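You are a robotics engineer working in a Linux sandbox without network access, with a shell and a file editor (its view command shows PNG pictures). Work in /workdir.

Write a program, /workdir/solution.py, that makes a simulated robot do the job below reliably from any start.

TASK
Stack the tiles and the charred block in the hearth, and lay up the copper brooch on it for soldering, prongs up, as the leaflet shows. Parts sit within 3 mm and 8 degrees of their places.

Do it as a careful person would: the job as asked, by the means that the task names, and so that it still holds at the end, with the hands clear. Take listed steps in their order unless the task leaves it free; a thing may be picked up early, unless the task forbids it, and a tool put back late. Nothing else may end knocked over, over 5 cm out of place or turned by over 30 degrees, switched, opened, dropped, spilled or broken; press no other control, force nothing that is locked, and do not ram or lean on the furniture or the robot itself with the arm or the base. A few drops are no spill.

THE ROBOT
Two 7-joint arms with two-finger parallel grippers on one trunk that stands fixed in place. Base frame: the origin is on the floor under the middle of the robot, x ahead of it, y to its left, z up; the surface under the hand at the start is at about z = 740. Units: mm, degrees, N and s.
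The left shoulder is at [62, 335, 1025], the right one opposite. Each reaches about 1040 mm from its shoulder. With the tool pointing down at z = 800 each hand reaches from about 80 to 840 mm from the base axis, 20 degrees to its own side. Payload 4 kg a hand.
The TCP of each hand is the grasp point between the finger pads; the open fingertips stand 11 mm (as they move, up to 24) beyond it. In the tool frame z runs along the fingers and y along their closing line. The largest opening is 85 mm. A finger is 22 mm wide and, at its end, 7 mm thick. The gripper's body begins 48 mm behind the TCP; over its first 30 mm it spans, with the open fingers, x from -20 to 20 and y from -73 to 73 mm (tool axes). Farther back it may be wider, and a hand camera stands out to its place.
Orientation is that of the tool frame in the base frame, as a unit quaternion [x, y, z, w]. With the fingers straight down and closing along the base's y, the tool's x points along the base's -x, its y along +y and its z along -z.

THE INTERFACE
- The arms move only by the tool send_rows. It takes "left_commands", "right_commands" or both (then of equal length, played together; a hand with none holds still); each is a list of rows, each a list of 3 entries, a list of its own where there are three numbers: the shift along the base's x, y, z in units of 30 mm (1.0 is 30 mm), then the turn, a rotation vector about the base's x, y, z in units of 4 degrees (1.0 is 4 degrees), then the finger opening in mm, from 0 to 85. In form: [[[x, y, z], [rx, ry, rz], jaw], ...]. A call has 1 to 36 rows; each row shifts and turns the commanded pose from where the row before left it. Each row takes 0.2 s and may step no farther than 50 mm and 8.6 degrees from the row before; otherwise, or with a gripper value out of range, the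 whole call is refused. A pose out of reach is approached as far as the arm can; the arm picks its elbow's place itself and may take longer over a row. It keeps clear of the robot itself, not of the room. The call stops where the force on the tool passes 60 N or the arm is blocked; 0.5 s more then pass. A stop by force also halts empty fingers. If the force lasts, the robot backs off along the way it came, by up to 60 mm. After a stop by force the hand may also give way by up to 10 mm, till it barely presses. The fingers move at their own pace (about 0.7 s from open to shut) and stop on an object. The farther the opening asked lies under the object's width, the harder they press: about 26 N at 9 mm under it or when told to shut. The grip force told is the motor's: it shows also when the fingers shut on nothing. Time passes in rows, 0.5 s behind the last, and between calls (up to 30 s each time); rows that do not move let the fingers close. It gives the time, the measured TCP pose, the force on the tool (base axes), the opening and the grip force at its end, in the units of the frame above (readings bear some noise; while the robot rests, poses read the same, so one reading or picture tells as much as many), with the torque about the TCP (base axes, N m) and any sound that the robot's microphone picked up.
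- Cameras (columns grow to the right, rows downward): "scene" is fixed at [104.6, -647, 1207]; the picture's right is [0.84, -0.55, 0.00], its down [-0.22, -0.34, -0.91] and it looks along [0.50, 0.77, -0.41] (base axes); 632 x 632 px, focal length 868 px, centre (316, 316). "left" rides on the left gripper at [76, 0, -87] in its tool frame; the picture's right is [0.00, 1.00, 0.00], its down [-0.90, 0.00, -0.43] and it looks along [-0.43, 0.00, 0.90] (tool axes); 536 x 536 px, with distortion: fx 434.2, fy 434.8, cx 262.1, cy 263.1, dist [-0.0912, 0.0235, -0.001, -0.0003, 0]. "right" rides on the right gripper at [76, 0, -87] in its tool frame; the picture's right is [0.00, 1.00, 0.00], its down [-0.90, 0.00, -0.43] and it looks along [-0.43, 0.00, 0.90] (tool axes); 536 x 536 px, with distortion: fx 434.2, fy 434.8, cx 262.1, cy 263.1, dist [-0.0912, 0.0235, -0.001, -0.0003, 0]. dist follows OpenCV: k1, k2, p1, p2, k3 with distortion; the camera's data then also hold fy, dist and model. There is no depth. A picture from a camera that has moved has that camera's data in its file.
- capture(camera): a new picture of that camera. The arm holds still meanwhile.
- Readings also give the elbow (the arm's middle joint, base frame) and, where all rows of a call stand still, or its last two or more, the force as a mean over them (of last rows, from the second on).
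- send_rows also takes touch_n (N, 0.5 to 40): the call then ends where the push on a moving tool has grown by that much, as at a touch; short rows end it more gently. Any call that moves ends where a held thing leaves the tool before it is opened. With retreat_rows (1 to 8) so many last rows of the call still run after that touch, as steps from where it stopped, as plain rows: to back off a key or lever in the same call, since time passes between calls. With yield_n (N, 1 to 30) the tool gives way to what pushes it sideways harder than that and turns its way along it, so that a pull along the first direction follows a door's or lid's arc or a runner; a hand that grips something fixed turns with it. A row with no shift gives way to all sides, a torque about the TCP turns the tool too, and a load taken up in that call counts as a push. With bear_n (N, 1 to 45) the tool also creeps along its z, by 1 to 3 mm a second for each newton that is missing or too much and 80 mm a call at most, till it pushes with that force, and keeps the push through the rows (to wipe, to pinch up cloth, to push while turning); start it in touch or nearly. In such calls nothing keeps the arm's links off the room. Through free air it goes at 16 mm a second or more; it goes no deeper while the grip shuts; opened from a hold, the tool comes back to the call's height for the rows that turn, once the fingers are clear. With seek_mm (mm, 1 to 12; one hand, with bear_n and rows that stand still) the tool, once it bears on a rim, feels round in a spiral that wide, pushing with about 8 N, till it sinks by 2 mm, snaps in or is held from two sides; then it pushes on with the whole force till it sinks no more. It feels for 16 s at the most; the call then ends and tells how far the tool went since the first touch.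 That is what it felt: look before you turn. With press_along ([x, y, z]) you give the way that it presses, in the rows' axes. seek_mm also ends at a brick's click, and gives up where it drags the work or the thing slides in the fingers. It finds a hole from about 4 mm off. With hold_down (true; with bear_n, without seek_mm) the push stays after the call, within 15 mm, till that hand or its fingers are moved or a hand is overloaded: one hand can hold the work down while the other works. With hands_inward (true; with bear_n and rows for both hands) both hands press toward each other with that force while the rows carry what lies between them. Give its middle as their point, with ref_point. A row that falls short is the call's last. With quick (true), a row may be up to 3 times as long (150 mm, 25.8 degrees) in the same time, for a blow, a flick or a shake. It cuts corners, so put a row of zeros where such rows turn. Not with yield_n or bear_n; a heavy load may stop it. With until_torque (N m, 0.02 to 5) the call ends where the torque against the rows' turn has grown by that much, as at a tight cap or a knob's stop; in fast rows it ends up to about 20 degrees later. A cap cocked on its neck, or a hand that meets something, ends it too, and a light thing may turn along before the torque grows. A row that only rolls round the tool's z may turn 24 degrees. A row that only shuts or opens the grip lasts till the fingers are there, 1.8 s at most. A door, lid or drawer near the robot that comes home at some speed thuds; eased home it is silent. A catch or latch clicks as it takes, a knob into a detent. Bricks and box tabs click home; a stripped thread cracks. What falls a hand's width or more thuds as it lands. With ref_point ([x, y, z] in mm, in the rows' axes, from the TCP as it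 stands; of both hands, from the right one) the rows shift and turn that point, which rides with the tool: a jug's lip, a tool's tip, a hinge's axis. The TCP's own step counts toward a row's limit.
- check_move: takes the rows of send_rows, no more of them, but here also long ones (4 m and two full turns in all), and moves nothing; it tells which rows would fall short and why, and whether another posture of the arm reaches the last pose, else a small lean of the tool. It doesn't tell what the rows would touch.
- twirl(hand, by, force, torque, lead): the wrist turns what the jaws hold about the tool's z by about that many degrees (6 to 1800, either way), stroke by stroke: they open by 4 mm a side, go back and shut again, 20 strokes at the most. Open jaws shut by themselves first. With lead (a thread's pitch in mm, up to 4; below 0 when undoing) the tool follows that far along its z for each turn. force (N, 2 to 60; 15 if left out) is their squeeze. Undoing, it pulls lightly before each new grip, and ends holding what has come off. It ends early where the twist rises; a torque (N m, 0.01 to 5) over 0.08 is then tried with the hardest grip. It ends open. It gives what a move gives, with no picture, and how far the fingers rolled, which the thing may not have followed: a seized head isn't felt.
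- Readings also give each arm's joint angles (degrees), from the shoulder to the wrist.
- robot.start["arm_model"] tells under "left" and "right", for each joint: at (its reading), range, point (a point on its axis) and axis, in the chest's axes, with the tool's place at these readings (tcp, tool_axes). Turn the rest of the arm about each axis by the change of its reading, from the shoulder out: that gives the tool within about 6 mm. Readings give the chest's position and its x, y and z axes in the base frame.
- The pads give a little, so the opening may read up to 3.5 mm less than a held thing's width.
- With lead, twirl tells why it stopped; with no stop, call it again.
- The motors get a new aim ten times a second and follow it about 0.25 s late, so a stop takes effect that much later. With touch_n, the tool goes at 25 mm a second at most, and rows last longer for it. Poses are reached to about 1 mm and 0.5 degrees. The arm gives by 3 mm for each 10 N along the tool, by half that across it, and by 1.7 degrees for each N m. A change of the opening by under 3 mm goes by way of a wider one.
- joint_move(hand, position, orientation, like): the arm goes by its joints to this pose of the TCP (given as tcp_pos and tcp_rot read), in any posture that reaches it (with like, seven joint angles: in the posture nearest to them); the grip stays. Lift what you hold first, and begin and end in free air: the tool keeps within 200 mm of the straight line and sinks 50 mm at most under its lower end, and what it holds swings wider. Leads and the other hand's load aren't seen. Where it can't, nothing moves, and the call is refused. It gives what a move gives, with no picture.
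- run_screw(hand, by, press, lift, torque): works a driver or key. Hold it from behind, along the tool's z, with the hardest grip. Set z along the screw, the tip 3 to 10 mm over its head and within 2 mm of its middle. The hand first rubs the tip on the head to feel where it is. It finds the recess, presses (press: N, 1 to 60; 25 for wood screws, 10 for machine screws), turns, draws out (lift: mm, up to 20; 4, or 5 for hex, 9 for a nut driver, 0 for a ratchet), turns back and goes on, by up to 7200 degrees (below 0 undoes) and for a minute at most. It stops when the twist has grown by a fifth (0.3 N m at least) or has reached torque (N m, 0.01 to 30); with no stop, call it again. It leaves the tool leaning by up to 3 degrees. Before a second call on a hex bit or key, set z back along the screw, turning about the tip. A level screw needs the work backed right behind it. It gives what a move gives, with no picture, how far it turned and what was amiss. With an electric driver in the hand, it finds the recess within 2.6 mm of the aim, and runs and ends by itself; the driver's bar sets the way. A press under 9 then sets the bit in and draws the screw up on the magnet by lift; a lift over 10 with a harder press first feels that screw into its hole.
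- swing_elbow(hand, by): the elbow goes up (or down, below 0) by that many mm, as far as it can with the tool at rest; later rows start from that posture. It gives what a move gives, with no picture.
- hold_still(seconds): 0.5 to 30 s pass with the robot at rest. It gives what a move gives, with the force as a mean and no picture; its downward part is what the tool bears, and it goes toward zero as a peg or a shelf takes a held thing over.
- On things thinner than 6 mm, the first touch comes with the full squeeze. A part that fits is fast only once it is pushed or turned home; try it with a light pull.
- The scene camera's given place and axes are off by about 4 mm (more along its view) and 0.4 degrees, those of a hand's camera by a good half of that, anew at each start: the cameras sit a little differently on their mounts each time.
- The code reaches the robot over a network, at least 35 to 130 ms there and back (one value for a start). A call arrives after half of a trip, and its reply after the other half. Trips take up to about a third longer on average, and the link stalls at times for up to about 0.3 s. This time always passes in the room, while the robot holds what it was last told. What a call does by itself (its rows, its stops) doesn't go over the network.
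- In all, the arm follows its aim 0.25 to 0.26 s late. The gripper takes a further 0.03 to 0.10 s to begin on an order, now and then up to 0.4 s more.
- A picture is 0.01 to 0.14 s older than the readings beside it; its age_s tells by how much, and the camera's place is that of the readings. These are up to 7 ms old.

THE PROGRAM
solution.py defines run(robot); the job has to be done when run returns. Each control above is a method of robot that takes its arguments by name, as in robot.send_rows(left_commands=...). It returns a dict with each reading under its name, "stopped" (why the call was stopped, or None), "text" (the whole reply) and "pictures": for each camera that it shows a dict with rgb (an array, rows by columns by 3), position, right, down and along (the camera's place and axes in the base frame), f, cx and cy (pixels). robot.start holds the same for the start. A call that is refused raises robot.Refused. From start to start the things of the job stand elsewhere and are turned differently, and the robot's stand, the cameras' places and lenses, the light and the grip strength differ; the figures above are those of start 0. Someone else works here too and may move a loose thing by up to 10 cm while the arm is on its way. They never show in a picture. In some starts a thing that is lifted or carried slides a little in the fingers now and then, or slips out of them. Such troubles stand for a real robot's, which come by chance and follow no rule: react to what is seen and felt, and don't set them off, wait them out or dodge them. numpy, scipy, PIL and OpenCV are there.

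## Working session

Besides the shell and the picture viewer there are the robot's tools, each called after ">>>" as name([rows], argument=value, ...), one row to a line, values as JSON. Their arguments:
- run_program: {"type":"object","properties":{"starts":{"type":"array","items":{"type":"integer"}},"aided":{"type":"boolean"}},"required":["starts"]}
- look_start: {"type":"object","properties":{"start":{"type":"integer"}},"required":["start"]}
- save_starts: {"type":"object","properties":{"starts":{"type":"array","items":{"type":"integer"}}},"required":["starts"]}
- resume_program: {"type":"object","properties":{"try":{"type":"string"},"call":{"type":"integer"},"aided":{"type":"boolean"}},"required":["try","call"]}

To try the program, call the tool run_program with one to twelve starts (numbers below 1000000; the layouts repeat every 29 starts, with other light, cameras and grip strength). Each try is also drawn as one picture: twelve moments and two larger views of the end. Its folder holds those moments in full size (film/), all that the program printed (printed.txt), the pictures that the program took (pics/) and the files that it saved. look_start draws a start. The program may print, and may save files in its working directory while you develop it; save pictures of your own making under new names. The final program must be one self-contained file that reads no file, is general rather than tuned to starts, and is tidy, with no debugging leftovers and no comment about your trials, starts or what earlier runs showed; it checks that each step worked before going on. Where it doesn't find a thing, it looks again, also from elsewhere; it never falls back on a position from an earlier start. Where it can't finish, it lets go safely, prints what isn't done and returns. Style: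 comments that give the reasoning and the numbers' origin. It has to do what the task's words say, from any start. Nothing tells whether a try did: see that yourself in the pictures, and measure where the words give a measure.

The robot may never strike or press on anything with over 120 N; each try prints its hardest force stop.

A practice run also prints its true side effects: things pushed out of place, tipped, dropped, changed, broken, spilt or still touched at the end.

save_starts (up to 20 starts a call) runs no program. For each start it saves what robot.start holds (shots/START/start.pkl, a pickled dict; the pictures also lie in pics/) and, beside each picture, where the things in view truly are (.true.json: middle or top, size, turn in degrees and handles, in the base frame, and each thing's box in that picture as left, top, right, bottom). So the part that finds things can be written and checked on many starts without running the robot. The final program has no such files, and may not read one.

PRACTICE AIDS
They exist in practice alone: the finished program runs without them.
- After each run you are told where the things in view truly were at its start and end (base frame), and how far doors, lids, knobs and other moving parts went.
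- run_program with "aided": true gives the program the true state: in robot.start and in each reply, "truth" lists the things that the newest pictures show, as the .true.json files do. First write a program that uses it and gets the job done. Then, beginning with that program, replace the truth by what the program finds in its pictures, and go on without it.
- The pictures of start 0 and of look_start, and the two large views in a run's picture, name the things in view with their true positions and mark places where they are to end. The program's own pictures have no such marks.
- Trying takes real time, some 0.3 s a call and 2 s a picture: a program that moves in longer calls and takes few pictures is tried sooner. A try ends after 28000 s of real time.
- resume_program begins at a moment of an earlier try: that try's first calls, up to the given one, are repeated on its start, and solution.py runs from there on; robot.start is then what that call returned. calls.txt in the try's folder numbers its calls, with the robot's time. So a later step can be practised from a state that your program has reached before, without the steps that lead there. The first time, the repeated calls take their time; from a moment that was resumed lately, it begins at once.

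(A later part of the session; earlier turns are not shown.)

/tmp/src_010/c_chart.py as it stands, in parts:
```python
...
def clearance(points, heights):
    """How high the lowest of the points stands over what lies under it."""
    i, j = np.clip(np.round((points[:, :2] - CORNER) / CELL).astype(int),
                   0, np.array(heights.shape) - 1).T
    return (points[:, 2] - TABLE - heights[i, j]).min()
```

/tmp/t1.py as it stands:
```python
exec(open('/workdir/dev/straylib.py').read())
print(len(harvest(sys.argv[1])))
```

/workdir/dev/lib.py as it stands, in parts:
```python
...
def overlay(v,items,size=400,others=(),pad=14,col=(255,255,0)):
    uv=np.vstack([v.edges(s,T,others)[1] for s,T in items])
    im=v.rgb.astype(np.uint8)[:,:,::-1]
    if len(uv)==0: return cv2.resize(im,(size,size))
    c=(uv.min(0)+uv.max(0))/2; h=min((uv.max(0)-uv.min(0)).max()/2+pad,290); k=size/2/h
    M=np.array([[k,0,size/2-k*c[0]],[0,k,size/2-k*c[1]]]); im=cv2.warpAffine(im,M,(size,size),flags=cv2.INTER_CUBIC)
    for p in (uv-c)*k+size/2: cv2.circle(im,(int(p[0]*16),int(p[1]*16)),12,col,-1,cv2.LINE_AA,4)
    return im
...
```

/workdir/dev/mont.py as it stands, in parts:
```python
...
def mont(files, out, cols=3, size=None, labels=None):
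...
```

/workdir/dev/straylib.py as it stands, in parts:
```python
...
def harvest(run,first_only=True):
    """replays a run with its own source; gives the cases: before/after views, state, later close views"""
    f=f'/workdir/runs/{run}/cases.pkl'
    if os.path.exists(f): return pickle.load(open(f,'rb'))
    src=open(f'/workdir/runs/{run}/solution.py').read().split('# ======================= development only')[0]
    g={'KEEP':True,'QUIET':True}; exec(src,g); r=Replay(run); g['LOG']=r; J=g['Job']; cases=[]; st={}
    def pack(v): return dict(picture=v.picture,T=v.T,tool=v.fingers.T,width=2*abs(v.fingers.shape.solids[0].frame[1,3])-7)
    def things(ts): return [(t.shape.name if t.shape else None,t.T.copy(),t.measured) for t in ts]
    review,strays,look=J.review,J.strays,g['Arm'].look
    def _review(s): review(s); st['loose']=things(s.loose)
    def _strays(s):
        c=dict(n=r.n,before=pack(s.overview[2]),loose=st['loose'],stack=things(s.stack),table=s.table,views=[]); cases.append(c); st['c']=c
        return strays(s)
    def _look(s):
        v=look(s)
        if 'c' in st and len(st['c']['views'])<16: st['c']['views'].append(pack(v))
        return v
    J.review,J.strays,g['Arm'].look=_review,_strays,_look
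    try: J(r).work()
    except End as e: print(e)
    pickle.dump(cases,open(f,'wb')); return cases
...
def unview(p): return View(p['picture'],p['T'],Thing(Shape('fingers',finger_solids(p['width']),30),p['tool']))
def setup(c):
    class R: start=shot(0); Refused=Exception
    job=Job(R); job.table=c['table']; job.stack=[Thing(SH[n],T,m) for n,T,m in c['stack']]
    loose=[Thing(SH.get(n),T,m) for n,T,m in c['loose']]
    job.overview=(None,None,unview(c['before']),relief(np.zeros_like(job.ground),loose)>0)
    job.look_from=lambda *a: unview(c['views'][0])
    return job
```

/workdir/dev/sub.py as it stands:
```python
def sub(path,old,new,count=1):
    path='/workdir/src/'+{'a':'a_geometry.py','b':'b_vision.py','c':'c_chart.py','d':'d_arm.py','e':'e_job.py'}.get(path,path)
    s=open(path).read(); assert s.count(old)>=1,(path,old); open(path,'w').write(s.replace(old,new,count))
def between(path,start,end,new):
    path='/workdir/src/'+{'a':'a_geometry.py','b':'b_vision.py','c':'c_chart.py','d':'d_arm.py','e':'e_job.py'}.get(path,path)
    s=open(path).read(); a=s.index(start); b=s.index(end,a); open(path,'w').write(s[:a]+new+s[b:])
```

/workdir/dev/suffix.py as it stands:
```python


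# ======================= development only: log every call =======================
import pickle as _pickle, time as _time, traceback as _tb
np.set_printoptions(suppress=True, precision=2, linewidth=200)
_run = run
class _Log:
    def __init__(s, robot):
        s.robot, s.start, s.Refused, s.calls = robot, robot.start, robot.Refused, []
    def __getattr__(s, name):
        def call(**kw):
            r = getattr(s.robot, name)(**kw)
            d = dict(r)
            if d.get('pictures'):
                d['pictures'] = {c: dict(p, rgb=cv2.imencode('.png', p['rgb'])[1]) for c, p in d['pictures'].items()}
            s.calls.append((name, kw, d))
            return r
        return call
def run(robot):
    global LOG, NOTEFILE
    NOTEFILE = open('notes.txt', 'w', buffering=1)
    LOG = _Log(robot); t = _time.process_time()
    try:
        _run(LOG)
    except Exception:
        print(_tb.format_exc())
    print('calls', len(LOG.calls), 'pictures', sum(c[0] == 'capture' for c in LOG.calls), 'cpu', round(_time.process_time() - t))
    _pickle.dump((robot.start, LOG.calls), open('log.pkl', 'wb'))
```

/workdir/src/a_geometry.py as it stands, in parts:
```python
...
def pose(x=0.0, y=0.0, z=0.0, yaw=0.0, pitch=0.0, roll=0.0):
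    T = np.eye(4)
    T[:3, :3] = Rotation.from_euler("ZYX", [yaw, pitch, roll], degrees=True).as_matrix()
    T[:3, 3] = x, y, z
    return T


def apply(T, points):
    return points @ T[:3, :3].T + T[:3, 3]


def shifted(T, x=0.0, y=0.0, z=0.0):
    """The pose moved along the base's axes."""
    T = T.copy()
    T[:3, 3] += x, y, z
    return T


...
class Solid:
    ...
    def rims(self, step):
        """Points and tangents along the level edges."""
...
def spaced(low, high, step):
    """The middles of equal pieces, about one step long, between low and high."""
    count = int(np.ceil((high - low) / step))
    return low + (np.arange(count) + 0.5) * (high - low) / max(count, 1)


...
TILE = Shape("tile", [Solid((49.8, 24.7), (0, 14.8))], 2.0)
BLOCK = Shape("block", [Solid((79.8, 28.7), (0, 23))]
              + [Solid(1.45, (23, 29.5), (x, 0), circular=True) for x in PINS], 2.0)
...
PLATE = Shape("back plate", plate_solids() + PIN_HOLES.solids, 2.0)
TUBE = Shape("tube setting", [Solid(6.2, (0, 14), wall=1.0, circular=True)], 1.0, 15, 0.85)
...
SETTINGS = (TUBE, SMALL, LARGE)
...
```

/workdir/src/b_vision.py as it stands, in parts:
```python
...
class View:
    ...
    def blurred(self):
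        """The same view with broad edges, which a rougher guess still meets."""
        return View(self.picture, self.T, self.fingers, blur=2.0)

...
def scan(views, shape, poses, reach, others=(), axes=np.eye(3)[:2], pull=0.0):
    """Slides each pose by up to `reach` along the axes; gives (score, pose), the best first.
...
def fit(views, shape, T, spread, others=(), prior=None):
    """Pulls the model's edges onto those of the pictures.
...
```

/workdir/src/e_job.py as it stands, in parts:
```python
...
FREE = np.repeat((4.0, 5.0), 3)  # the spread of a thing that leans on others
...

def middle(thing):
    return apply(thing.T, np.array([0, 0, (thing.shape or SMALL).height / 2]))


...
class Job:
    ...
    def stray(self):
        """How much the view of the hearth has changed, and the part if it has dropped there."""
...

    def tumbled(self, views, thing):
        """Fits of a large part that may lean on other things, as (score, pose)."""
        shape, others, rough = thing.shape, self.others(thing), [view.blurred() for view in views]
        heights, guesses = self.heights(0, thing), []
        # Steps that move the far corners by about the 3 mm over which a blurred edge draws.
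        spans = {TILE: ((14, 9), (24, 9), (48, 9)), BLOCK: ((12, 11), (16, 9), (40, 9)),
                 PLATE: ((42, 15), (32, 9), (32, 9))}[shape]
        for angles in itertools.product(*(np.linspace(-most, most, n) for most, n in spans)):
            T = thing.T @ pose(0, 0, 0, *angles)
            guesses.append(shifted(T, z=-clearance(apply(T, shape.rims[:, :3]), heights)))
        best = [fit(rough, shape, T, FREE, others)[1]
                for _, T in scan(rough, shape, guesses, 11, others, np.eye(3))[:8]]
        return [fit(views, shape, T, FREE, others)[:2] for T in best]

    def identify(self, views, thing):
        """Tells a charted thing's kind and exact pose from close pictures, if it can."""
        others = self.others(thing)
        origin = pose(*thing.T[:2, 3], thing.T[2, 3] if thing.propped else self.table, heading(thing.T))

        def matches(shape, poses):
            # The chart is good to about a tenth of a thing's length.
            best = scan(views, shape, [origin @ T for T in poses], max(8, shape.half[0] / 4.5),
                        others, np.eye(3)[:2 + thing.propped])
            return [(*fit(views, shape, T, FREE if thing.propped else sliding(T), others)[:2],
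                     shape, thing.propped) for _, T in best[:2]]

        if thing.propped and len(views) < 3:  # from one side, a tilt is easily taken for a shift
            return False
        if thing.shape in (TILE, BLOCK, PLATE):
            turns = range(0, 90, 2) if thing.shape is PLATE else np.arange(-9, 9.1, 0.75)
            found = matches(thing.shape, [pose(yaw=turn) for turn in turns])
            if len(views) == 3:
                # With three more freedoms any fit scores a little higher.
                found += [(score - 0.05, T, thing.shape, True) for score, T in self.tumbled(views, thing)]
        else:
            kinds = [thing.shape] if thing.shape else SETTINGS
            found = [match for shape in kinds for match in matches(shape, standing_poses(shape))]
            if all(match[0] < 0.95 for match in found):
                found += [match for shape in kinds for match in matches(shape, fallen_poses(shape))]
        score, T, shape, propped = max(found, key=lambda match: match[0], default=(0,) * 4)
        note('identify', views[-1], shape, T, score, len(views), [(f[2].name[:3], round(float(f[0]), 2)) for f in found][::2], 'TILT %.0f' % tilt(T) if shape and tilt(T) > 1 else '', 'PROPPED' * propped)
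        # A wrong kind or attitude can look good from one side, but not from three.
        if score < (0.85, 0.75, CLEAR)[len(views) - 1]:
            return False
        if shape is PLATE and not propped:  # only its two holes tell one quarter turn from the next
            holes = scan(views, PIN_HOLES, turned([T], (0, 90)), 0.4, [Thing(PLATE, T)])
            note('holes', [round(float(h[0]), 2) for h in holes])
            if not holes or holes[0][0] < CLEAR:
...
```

>>> run_program(starts=[12,14])

```text
start 12: the program ran to its end; ended at 381 s after 208 calls; force stops 0; side effects: none; picture: runs/015_start12/film.png
truly, at the start (base frame, mm): clay hearth tile middle [408.0, 66.0, 747.0], turned 144.0 degrees; clay hearth tile middle [443.0, 274.0, 747.0], turned -34.0 degrees; pinned charred block middle [664.0, 287.0, 755.0], turned 110.0 degrees; brooch back plate middle [726.0, -91.0, 745.0], turned -77.0 degrees; round tube setting middle [478.0, -266.0, 747.0], turned -116.0 degrees; small prong setting middle [712.0, 77.0, 749.0], turned 106.0 degrees; round tube setting middle [634.0, -320.0, 747.0], turned -57.0 degrees; small prong setting middle [518.0, -76.0, 749.0], turned -108.0 degrees; round tube setting middle [721.0, -198.0, 747.0], turned 121.0 degrees; small prong setting middle [486.0, -144.0, 749.0], turned -68.0 degrees; round tube setting middle [444.0, -186.0, 747.0], turned 110.0 degrees; small prong setting middle [597.0, -125.0, 749.0], turned -131.0 degrees; large prong setting middle [539.0, -143.0, 753.0], turned -171.0 degrees; link plate middle [520.0, -395.0, 744.0], turned -96.0 degrees; link plate middle [605.0, -386.0, 744.0], turned -85.0 degrees; long pendant plate middle [562.0, -484.0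, 745.0], turned -86.0 degrees
truly, at the end (base frame, mm): clay hearth tile middle [610.0, 53.0, 751.0], turned 90.0 degrees; clay hearth tile middle [611.0, -13.0, 751.0], turned 90.0 degrees; pinned charred block middle [610.0, 20.0, 774.0], turned 90.0 degrees; brooch back plate middle [610.0, 21.0, 788.0], turned -91.0 degrees; round tube setting middle [478.0, -266.0, 747.0], turned -116.0 degrees; small prong setting middle [712.0, 77.0, 749.0], turned 106.0 degrees; round tube setting middle [634.0, -320.0, 747.0], turned -57.0 degrees; small prong setting middle [518.0, -76.0, 749.0], turned -108.0 degrees; round tube setting middle [643.0, -84.0, 747.0], turned 116.0 degrees; small prong setting middle [486.0, -144.0, 749.0], turned -68.0 degrees; round tube setting middle [444.0, -186.0, 747.0], turned 110.0 degrees; small prong setting middle [597.0, -125.0, 749.0], turned -131.0 degrees; large prong setting middle [539.0, -143.0, 753.0], turned -171.0 degrees; brooch leaflet middle [887.0, 20.0, 873.0], turned -90.0 degrees; link plate middle [605.0, -386.0, 744.0], turned -85.0 degrees; link plate middle [520.0, -395.0, 744.0], turned -96.0 degrees
Looking again, since test drop.
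Traceback (most recent call last):
  File "solution.py", line 1616, in run
    _run(LOG)
    ~~~~^^^^^
  File "solution.py", line 1529, in run
    Job(robot).work()
    ~~~~~~~~~~~~~~~^^
  File "solution.py", line 1512, in work
    self.advance(steps[0])
    ~~~~~~~~~~~~^^^^^^^^^^
  File "solution.py", line 1470, in advance
    self.inspect(stray)
    ~~~~~~~~~~~~^^^^^^^
  File "solution.py", line 1117, in inspect
    self.identify(views, thing)
    ~~~~~~~~~~~~~^^^^^^^^^^^^^^
  File "solution.py", line 1092, in identify
    found = [match for shape in kinds for match in matches(shape, standing_poses(shape))]
                                                   ~~~~~~~^^^^^^^^^^^^^^^^^^^^^^^^^^^^^^
  File "solution.py", line 1077, in matches
    best = scan(views, shape, [origin @ T for T in poses], max(8, shape.half[0] / 4.5),
  File "solution.py", line 417, in scan
    scores = np.mean([view.agreement(uv + np.tensordot(grid, slope, 1), normals)
                      ~~~~~~~~~~~~~~^^^^^^^^^^^^^^^^^^^^^^^^^^^^^^^^^^^^^^^^^^^^
  File "solution.py", line 364, in agreement
    return (sample(self.slant, uv) * doubled).sum(-1).mean(-1)
            ~~~~~~^^^^^^^^^^^^^^^^
  File "solution.py", line 292, in sample
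    return cv2.remap(image, uv[..., 0], uv[..., 1], cv2.INTER_LINEAR,
           ~~~~~~~~~^^^^^^^^^^^^^^^^^^^^^^^^^^^^^^^^^^^^^^^^^^^^^^^^^
cv2.error: OpenCV(4.12.0) /io/opencv/modules/imgproc/src/imgwarp.cpp:1713: error: (-215:Assertion failed) dst.cols < SHRT_MAX && dst.rows < SHRT_MAX && src.cols < SHRT_MAX && src.rows < SHRT_MAX in function 'remap'


calls 208 pictures 70 cpu 63

start 14: the program ran to its end; ended at 432 s after 266 calls; force stops 0; side effects: none; picture: runs/015_start14/film.png
truly, at the start (base frame, mm): clay hearth tile middle [554.0, 175.0, 747.0], turned -78.0 degrees; clay hearth tile middle [614.0, 313.0, 747.0], turned 25.0 degrees; pinned charred block middle [755.0, 241.0, 755.0], turned -78.0 degrees; brooch back plate middle [739.0, -180.0, 745.0], turned 30.0 degrees; round tube setting middle [578.0, -153.0, 747.0], turned 167.0 degrees; small prong setting middle [651.0, 210.0, 749.0], turned 129.0 degrees; round tube setting middle [569.0, 40.0, 747.0], turned -90.0 degrees; small prong setting middle [480.0, 22.0, 749.0], turned -103.0 degrees; round tube setting middle [571.0, -96.0, 747.0], turned 54.0 degrees; small prong setting middle [528.0, -298.0, 749.0], turned 161.0 degrees; round tube setting middle [786.0, 2.0, 747.0], turned 47.0 degrees; small prong setting middle [696.0, -103.0, 749.0], turned -39.0 degrees; large prong setting middle [615.0, -133.0, 753.0], turned 104.0 degrees; link plate middle [570.0, -395.0, 744.0], turned -96.0 degrees; link plate middle [655.0, -386.0, 744.0], turned -85.0 degrees; long pendant plate middle [612.0, -484.0, 745.0], turned -86.0 degrees
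truly, at the end (base frame, mm): clay hearth tile middle [659.0, 54.0, 751.0], turned -90.0 degrees; clay hearth tile middle [661.0, -13.0, 751.0], turned 90.0 degrees; pinned charred block middle [659.0, 20.0, 774.0], turned -90.0 degrees; brooch back plate middle [659.0, 21.0, 788.0], turned 89.0 degrees; round tube setting middle [578.0, -153.0, 747.0], turned 167.0 degrees; small prong setting middle [651.0, 210.0, 749.0], turned 129.0 degrees; round tube setting middle [496.0, -77.0, 747.0], turned 29.0 degrees; small prong setting middle [480.0, 22.0, 749.0], turned -103.0 degrees; round tube setting middle [575.0, -59.0, 747.0], turned 91.0 degrees; small prong setting middle [528.0, -298.0, 749.0], turned 161.0 degrees; round tube setting middle [670.0, -8.0, 792.0], turned 70.0 degrees; small prong setting middle [696.0, -103.0, 749.0], turned -39.0 degrees; large prong setting middle [615.0, -133.0, 753.0], turned 104.0 degrees; link plate middle [655.0, -386.0, 744.0], turned -85.0 degrees; link plate middle [570.0, -395.0, 744.0], turned -96.0 degrees; brooch leaflet middle [934.0, 87.0, 873.0], turned -88.0 degrees
Looking again, since test drop.
Looking again, since test drop.
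Traceback (most recent call last):
  File "solution.py", line 1616, in run
    _run(LOG)
    ~~~~^^^^^
  File "solution.py", line 1529, in run
    Job(robot).work()
    ~~~~~~~~~~~~~~~^^
  File "solution.py", line 1512, in work
    self.advance(steps[0])
    ~~~~~~~~~~~~^^^^^^^^^^
  File "solution.py", line 1470, in advance
    self.inspect(stray)
    ~~~~~~~~~~~~^^^^^^^
  File "solution.py", line 1117, in inspect
    self.identify(views, thing)
    ~~~~~~~~~~~~~^^^^^^^^^^^^^^
  File "solution.py", line 1092, in identify
    found = [match for shape in kinds for match in matches(shape, standing_poses(shape))]
                                                   ~~~~~~~^^^^^^^^^^^^^^^^^^^^^^^^^^^^^^
  File "solution.py", line 1077, in matches
    best = scan(views, shape, [origin @ T for T in poses], max(8, shape.half[0] / 4.5),
  File "solution.py", line 417, in scan
    scores = np.mean([view.agreement(uv + np.tensordot(grid, slope, 1), normals)
                      ~~~~~~~~~~~~~~^^^^^^^^^^^^^^^^^^^^^^^^^^^^^^^^^^^^^^^^^^^^
  File "solution.py", line 364, in agreement
    return (sample(self.slant, uv) * doubled).sum(-1).mean(-1)
            ~~~~~~^^^^^^^^^^^^^^^^
  File "solution.py", line 292, in sample
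    return cv2.remap(image, uv[..., 0], uv[..., 1], cv2.INTER_LINEAR,
           ~~~~~~~~~^^^^^^^^^^^^^^^^^^^^^^^^^^^^^^^^^^^^^^^^^^^^^^^^^
cv2.error: OpenCV(4.12.0) /io/opencv/modules/imgproc/src/imgwarp.cpp:1713: error: (-215:Assertion failed) dst.cols < SHRT_MAX && dst.rows < SHRT_MAX && src.cols < SHRT_MAX && src.rows < SHRT_MAX in function 'remap'


calls 266 pictures 89 cpu 48
```

```bash
cd /workdir; cat > /tmp/ed.py <<'E'
exec(open('/workdir/dev/sub.py').read())
between('e','    def tumbled(self','    def identify','''    def tumbled(self, views, thing):
        """Fits of a part that may lean on other things, as (score, pose)."""
        shape, others, rough = thing.shape, self.others(thing), [view.blurred() for view in views]
        heights, guesses = self.heights(0, thing), []
        for attitude in attitudes(shape):
            T = thing.T @ attitude @ pose(z=-shape.height / 2)
            guesses.append(shifted(T, z=-clearance(apply(T, shape.rims[:, :3]), heights)))
        best = scan(rough, shape, guesses, 6 if shape in SETTINGS else 11, others, np.eye(3))
        return [fit(views, shape, fit(rough, shape, T, FREE, others)[1], FREE, others)[:2]
                for _, T in best[:12]]

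''')
sub('e','def middle(thing):','''def attitudes(shape):
    """How a dropped part may lie, in steps of the 3 mm over which a blurred edge draws a corner."""
    if shape in SETTINGS:
        return [pose(yaw=yaw, pitch=pitch) @ pose(yaw=spin)
                for pitch in range(0, 91 if shape is TUBE else 181, 15)
                for yaw in spaced(0, 360, 15 / (np.sin(np.radians(pitch)) + 1e-3))
                for spin in range(0, shape.period, 15)]
    spans = {TILE: ((14, 9), (24, 9), (48, 9)), BLOCK: ((12, 11), (16, 9), (40, 9)),
             PLATE: ((42, 15), (32, 9), (32, 9))}[shape]  # yaw, pitch, roll: the most, how many
    return [pose(0, 0, 0, *angles) for angles in itertools.product(
        *(np.linspace(-most, most, count) for most, count in spans))]


def middle(thing):''')
sub('e','''            best = scan(views, shape, [origin @ T for T in poses], max(8, shape.half[0] / 4.5),
                        others, np.eye(3)[:2 + thing.propped])
''','''            best = scan(views, shape, [origin @ T for T in poses], max(8, shape.half[0] / 4.5), others)
''')
sub('e','''            if len(views) == 3:
                # With three more freedoms any fit scores a little higher.
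                found += [(score - 0.05, T, thing.shape, True) for score, T in self.tumbled(views, thing)]
''','')
sub('e','''        score, T, shape, propped = max(found''','''        if thing.shape and len(views) == 3 and all(match[0] < 0.85 for match in found):
            # With three more freedoms any fit scores a little higher.
            found += [(score - 0.05, T, thing.shape, True) for score, T in self.tumbled(views, thing)]
        score, T, shape, propped = max(found''')
s=open('/workdir/dev/straylib.py').read()
s=s.replace("review,strays,look=J.review,J.strays,g['Arm'].look","nm='strays' if hasattr(J,'strays') else 'stray'; review,strays,look=J.review,getattr(J,nm),g['Arm'].look")
s=s.replace("J.review,J.strays,g['Arm'].look=_review,_strays,_look","J.review,g['Arm'].look=_review,_look; setattr(J,nm,_strays)")
s=s.replace("except End as e: print(e)","except (End,cv2.error) as e: print(str(e)[:50])")
open('/workdir/dev/straylib.py','w').write(s)
E
python /tmp/ed.py; (timeout 280 python /tmp/t1.py 015_start12 & timeout 280 python /tmp/t1.py 015_start14; wait) | tail -2; grep -h "stray\|TESTDROP\|survey" runs/015_*/notes.txt runs/014_*/notes.txt | cut -c1-90
cat > /tmp/t2.py <<'E'
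exec(open('/workdir/dev/straylib.py').read())
ims=[]
for a in sys.argv[1:]:
    run,k=a.split(':'); c=harvest(run)[int(k)]; job=setup(c); ch,st=job.stray(); print(a,ch)
    views=[unview(c['views'][i]) for i in (9,10,11)]; t=time.time(); job.loose=[st]; T0=st.T.copy()
    print(job.identify(views,st), middle(st), round(time.time()-t))
    ims+=[overlay(unview(c['views'][0]),[(st.shape,T0)],260,pad=40)]+[overlay(v,[(st.shape,st.T)],260,job.others(st),pad=30) for v in views]
mont(ims,'view/a.png',4)
E
timeout 280 python /tmp/t2.py 015_start12:0 015_start14:1
```

```text
OpenCV(4.12.0) /io/opencv/modules/imgproc/src/imgw
1
 18 survey 13 13 [('heart', 608, 16), ('tile', 406, 62), ('back ', 722, -94), ('tile', 440
176 TESTDROP tube setting 78
181 stray tube  [644.   -79.   740.35 180.  ] s=0.73 [6. 8.]
199 survey 17 9 [('?', 902, 15), ('?', 962, -122), ('?', 711, 76), ('?', 828, 16), ('?', 5
 18 survey 13 13 [('heart', 660, 18), ('back ', 736, -182), ('tile', 556, 174), ('tile', 6
171 TESTDROP at rest tube setting [-3.55 -5.48]
177 stray tube  [697.14  17.66 767.64 111.8 ] s=0.07 [11.51 15.6 ]
195 survey 9 9 [('?', 617, -134), ('?', 652, 210), ('?', 697, -104), ('?', 496, -77), ('?'
235 TESTDROP tube setting 49
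241 stray tube  [588.   -55.   740.37 -90.  ] s=0.37 [6. 0.]
258 survey 9 8 [('?', 616, -134), ('?', 652, 210), ('?', 697, -103), ('?', 496, -77), ('?'
 22 survey 13 13 [('heart', 606, -32), ('tile', 404, -24), ('back ', 618, -220), ('tile', 
162 TESTDROP tube setting 54
167 stray tube  [682.   -85.   740.51 -90.  ] s=0.77 [6. 0.]
 23 survey 13 13 [('heart', 610, 68), ('tile', 414, 332), ('back ', 714, -44), ('tile', 68
172 TESTDROP tube setting 86
178 stray tube  [542.   -26.   743.29  90.  ] s=0.35 [8. 4.]
  0 stray tube  [644.   -79.   740.35 180.  ] s=0.73 [6. 8.]
015_start12:0 0.7317422032356262
  0 identify tube  [ 643.03  -85.36  739.9  -180.  ] s=0.90 3 [('tub', 0.9), ('tub', 0.38)]  PROPPED
True [643.07 -85.44 746.89] 1
  0 stray tube  [588.   -55.   740.37 -90.  ] s=0.37 [6. 0.]
015_start14:1 0.36858808994293213
  0 identify tube  [579.23 -50.18 746.26  96.48] s=0.41 3 [('tub', 0.35), ('tub', 0.41), ('tub', 0.32), ('tub', 0.28), ('tub', 0.39), ('tub', 0.3), ('tub', 0.35), ('tub', 0.28)] TILT 95 PROPPED
False [588.   -55.   747.36] 3
```

View /workdir/view/a.png

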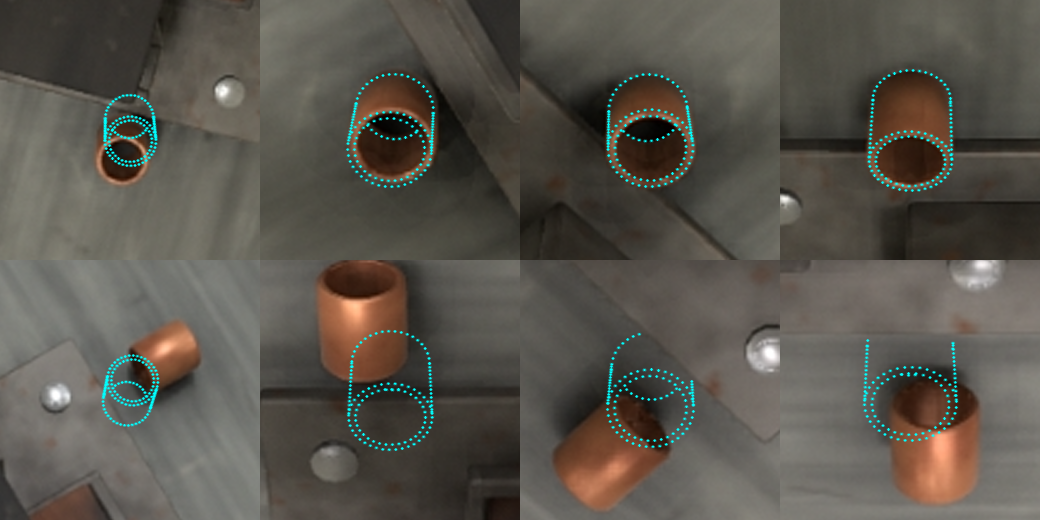

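```bash
cd /workdir && wc -l src/*.py && ls dev runs | head -80 && cat dev/build.sh
```

```text
  279 src/a_geometry.py
  168 src/b_vision.py
  147 src/c_chart.py
  154 src/d_arm.py
  790 src/e_job.py
 1538 total
dev:
all.pkl
base.py
build.sh
col.py
drawsim.py
drop.py
dropA.py
dropB.py
edge.py
f1.py
f2.py
f3.py
fits.py
geo.py
hearth.pkl
hearths.pkl
keep.py
lay.py
lib.py
mkworlds.py
mont.py
note.py
notes008.pkl
plate.pkl
sim.py
straylib.py
sub.py
suffix.py
tr.sh
worlds.pkl
x_survey.py

runs:
003_start0
004_start0
005_start0
006_start0
007_start1
007_start13
007_start18
007_start19
008_start0
009_start0
009_start1
009_start13
009_start19
010_start1
010_start18
010_start19
010_start2
010_start22
010_start28
010_start3
010_start5
010_start8
010_start9
011_start0
011_start3
012_start4
012_start6
012_start7
013_start10
013_start11
013_start6
014_start11
014_start6
015_start12
015_start14
#!/bin/bash
# build.sh [extra files...] : dev build;  build.sh final : clean build
cd /workdir
if [ "$1" == final ]; then cat src/[a-z]_*.py > solution.py; else cat src/[a-z]_*.py "$@" dev/suffix.py > solution.py; fi
python -m py_compile solution.py && wc -l solution.py
```

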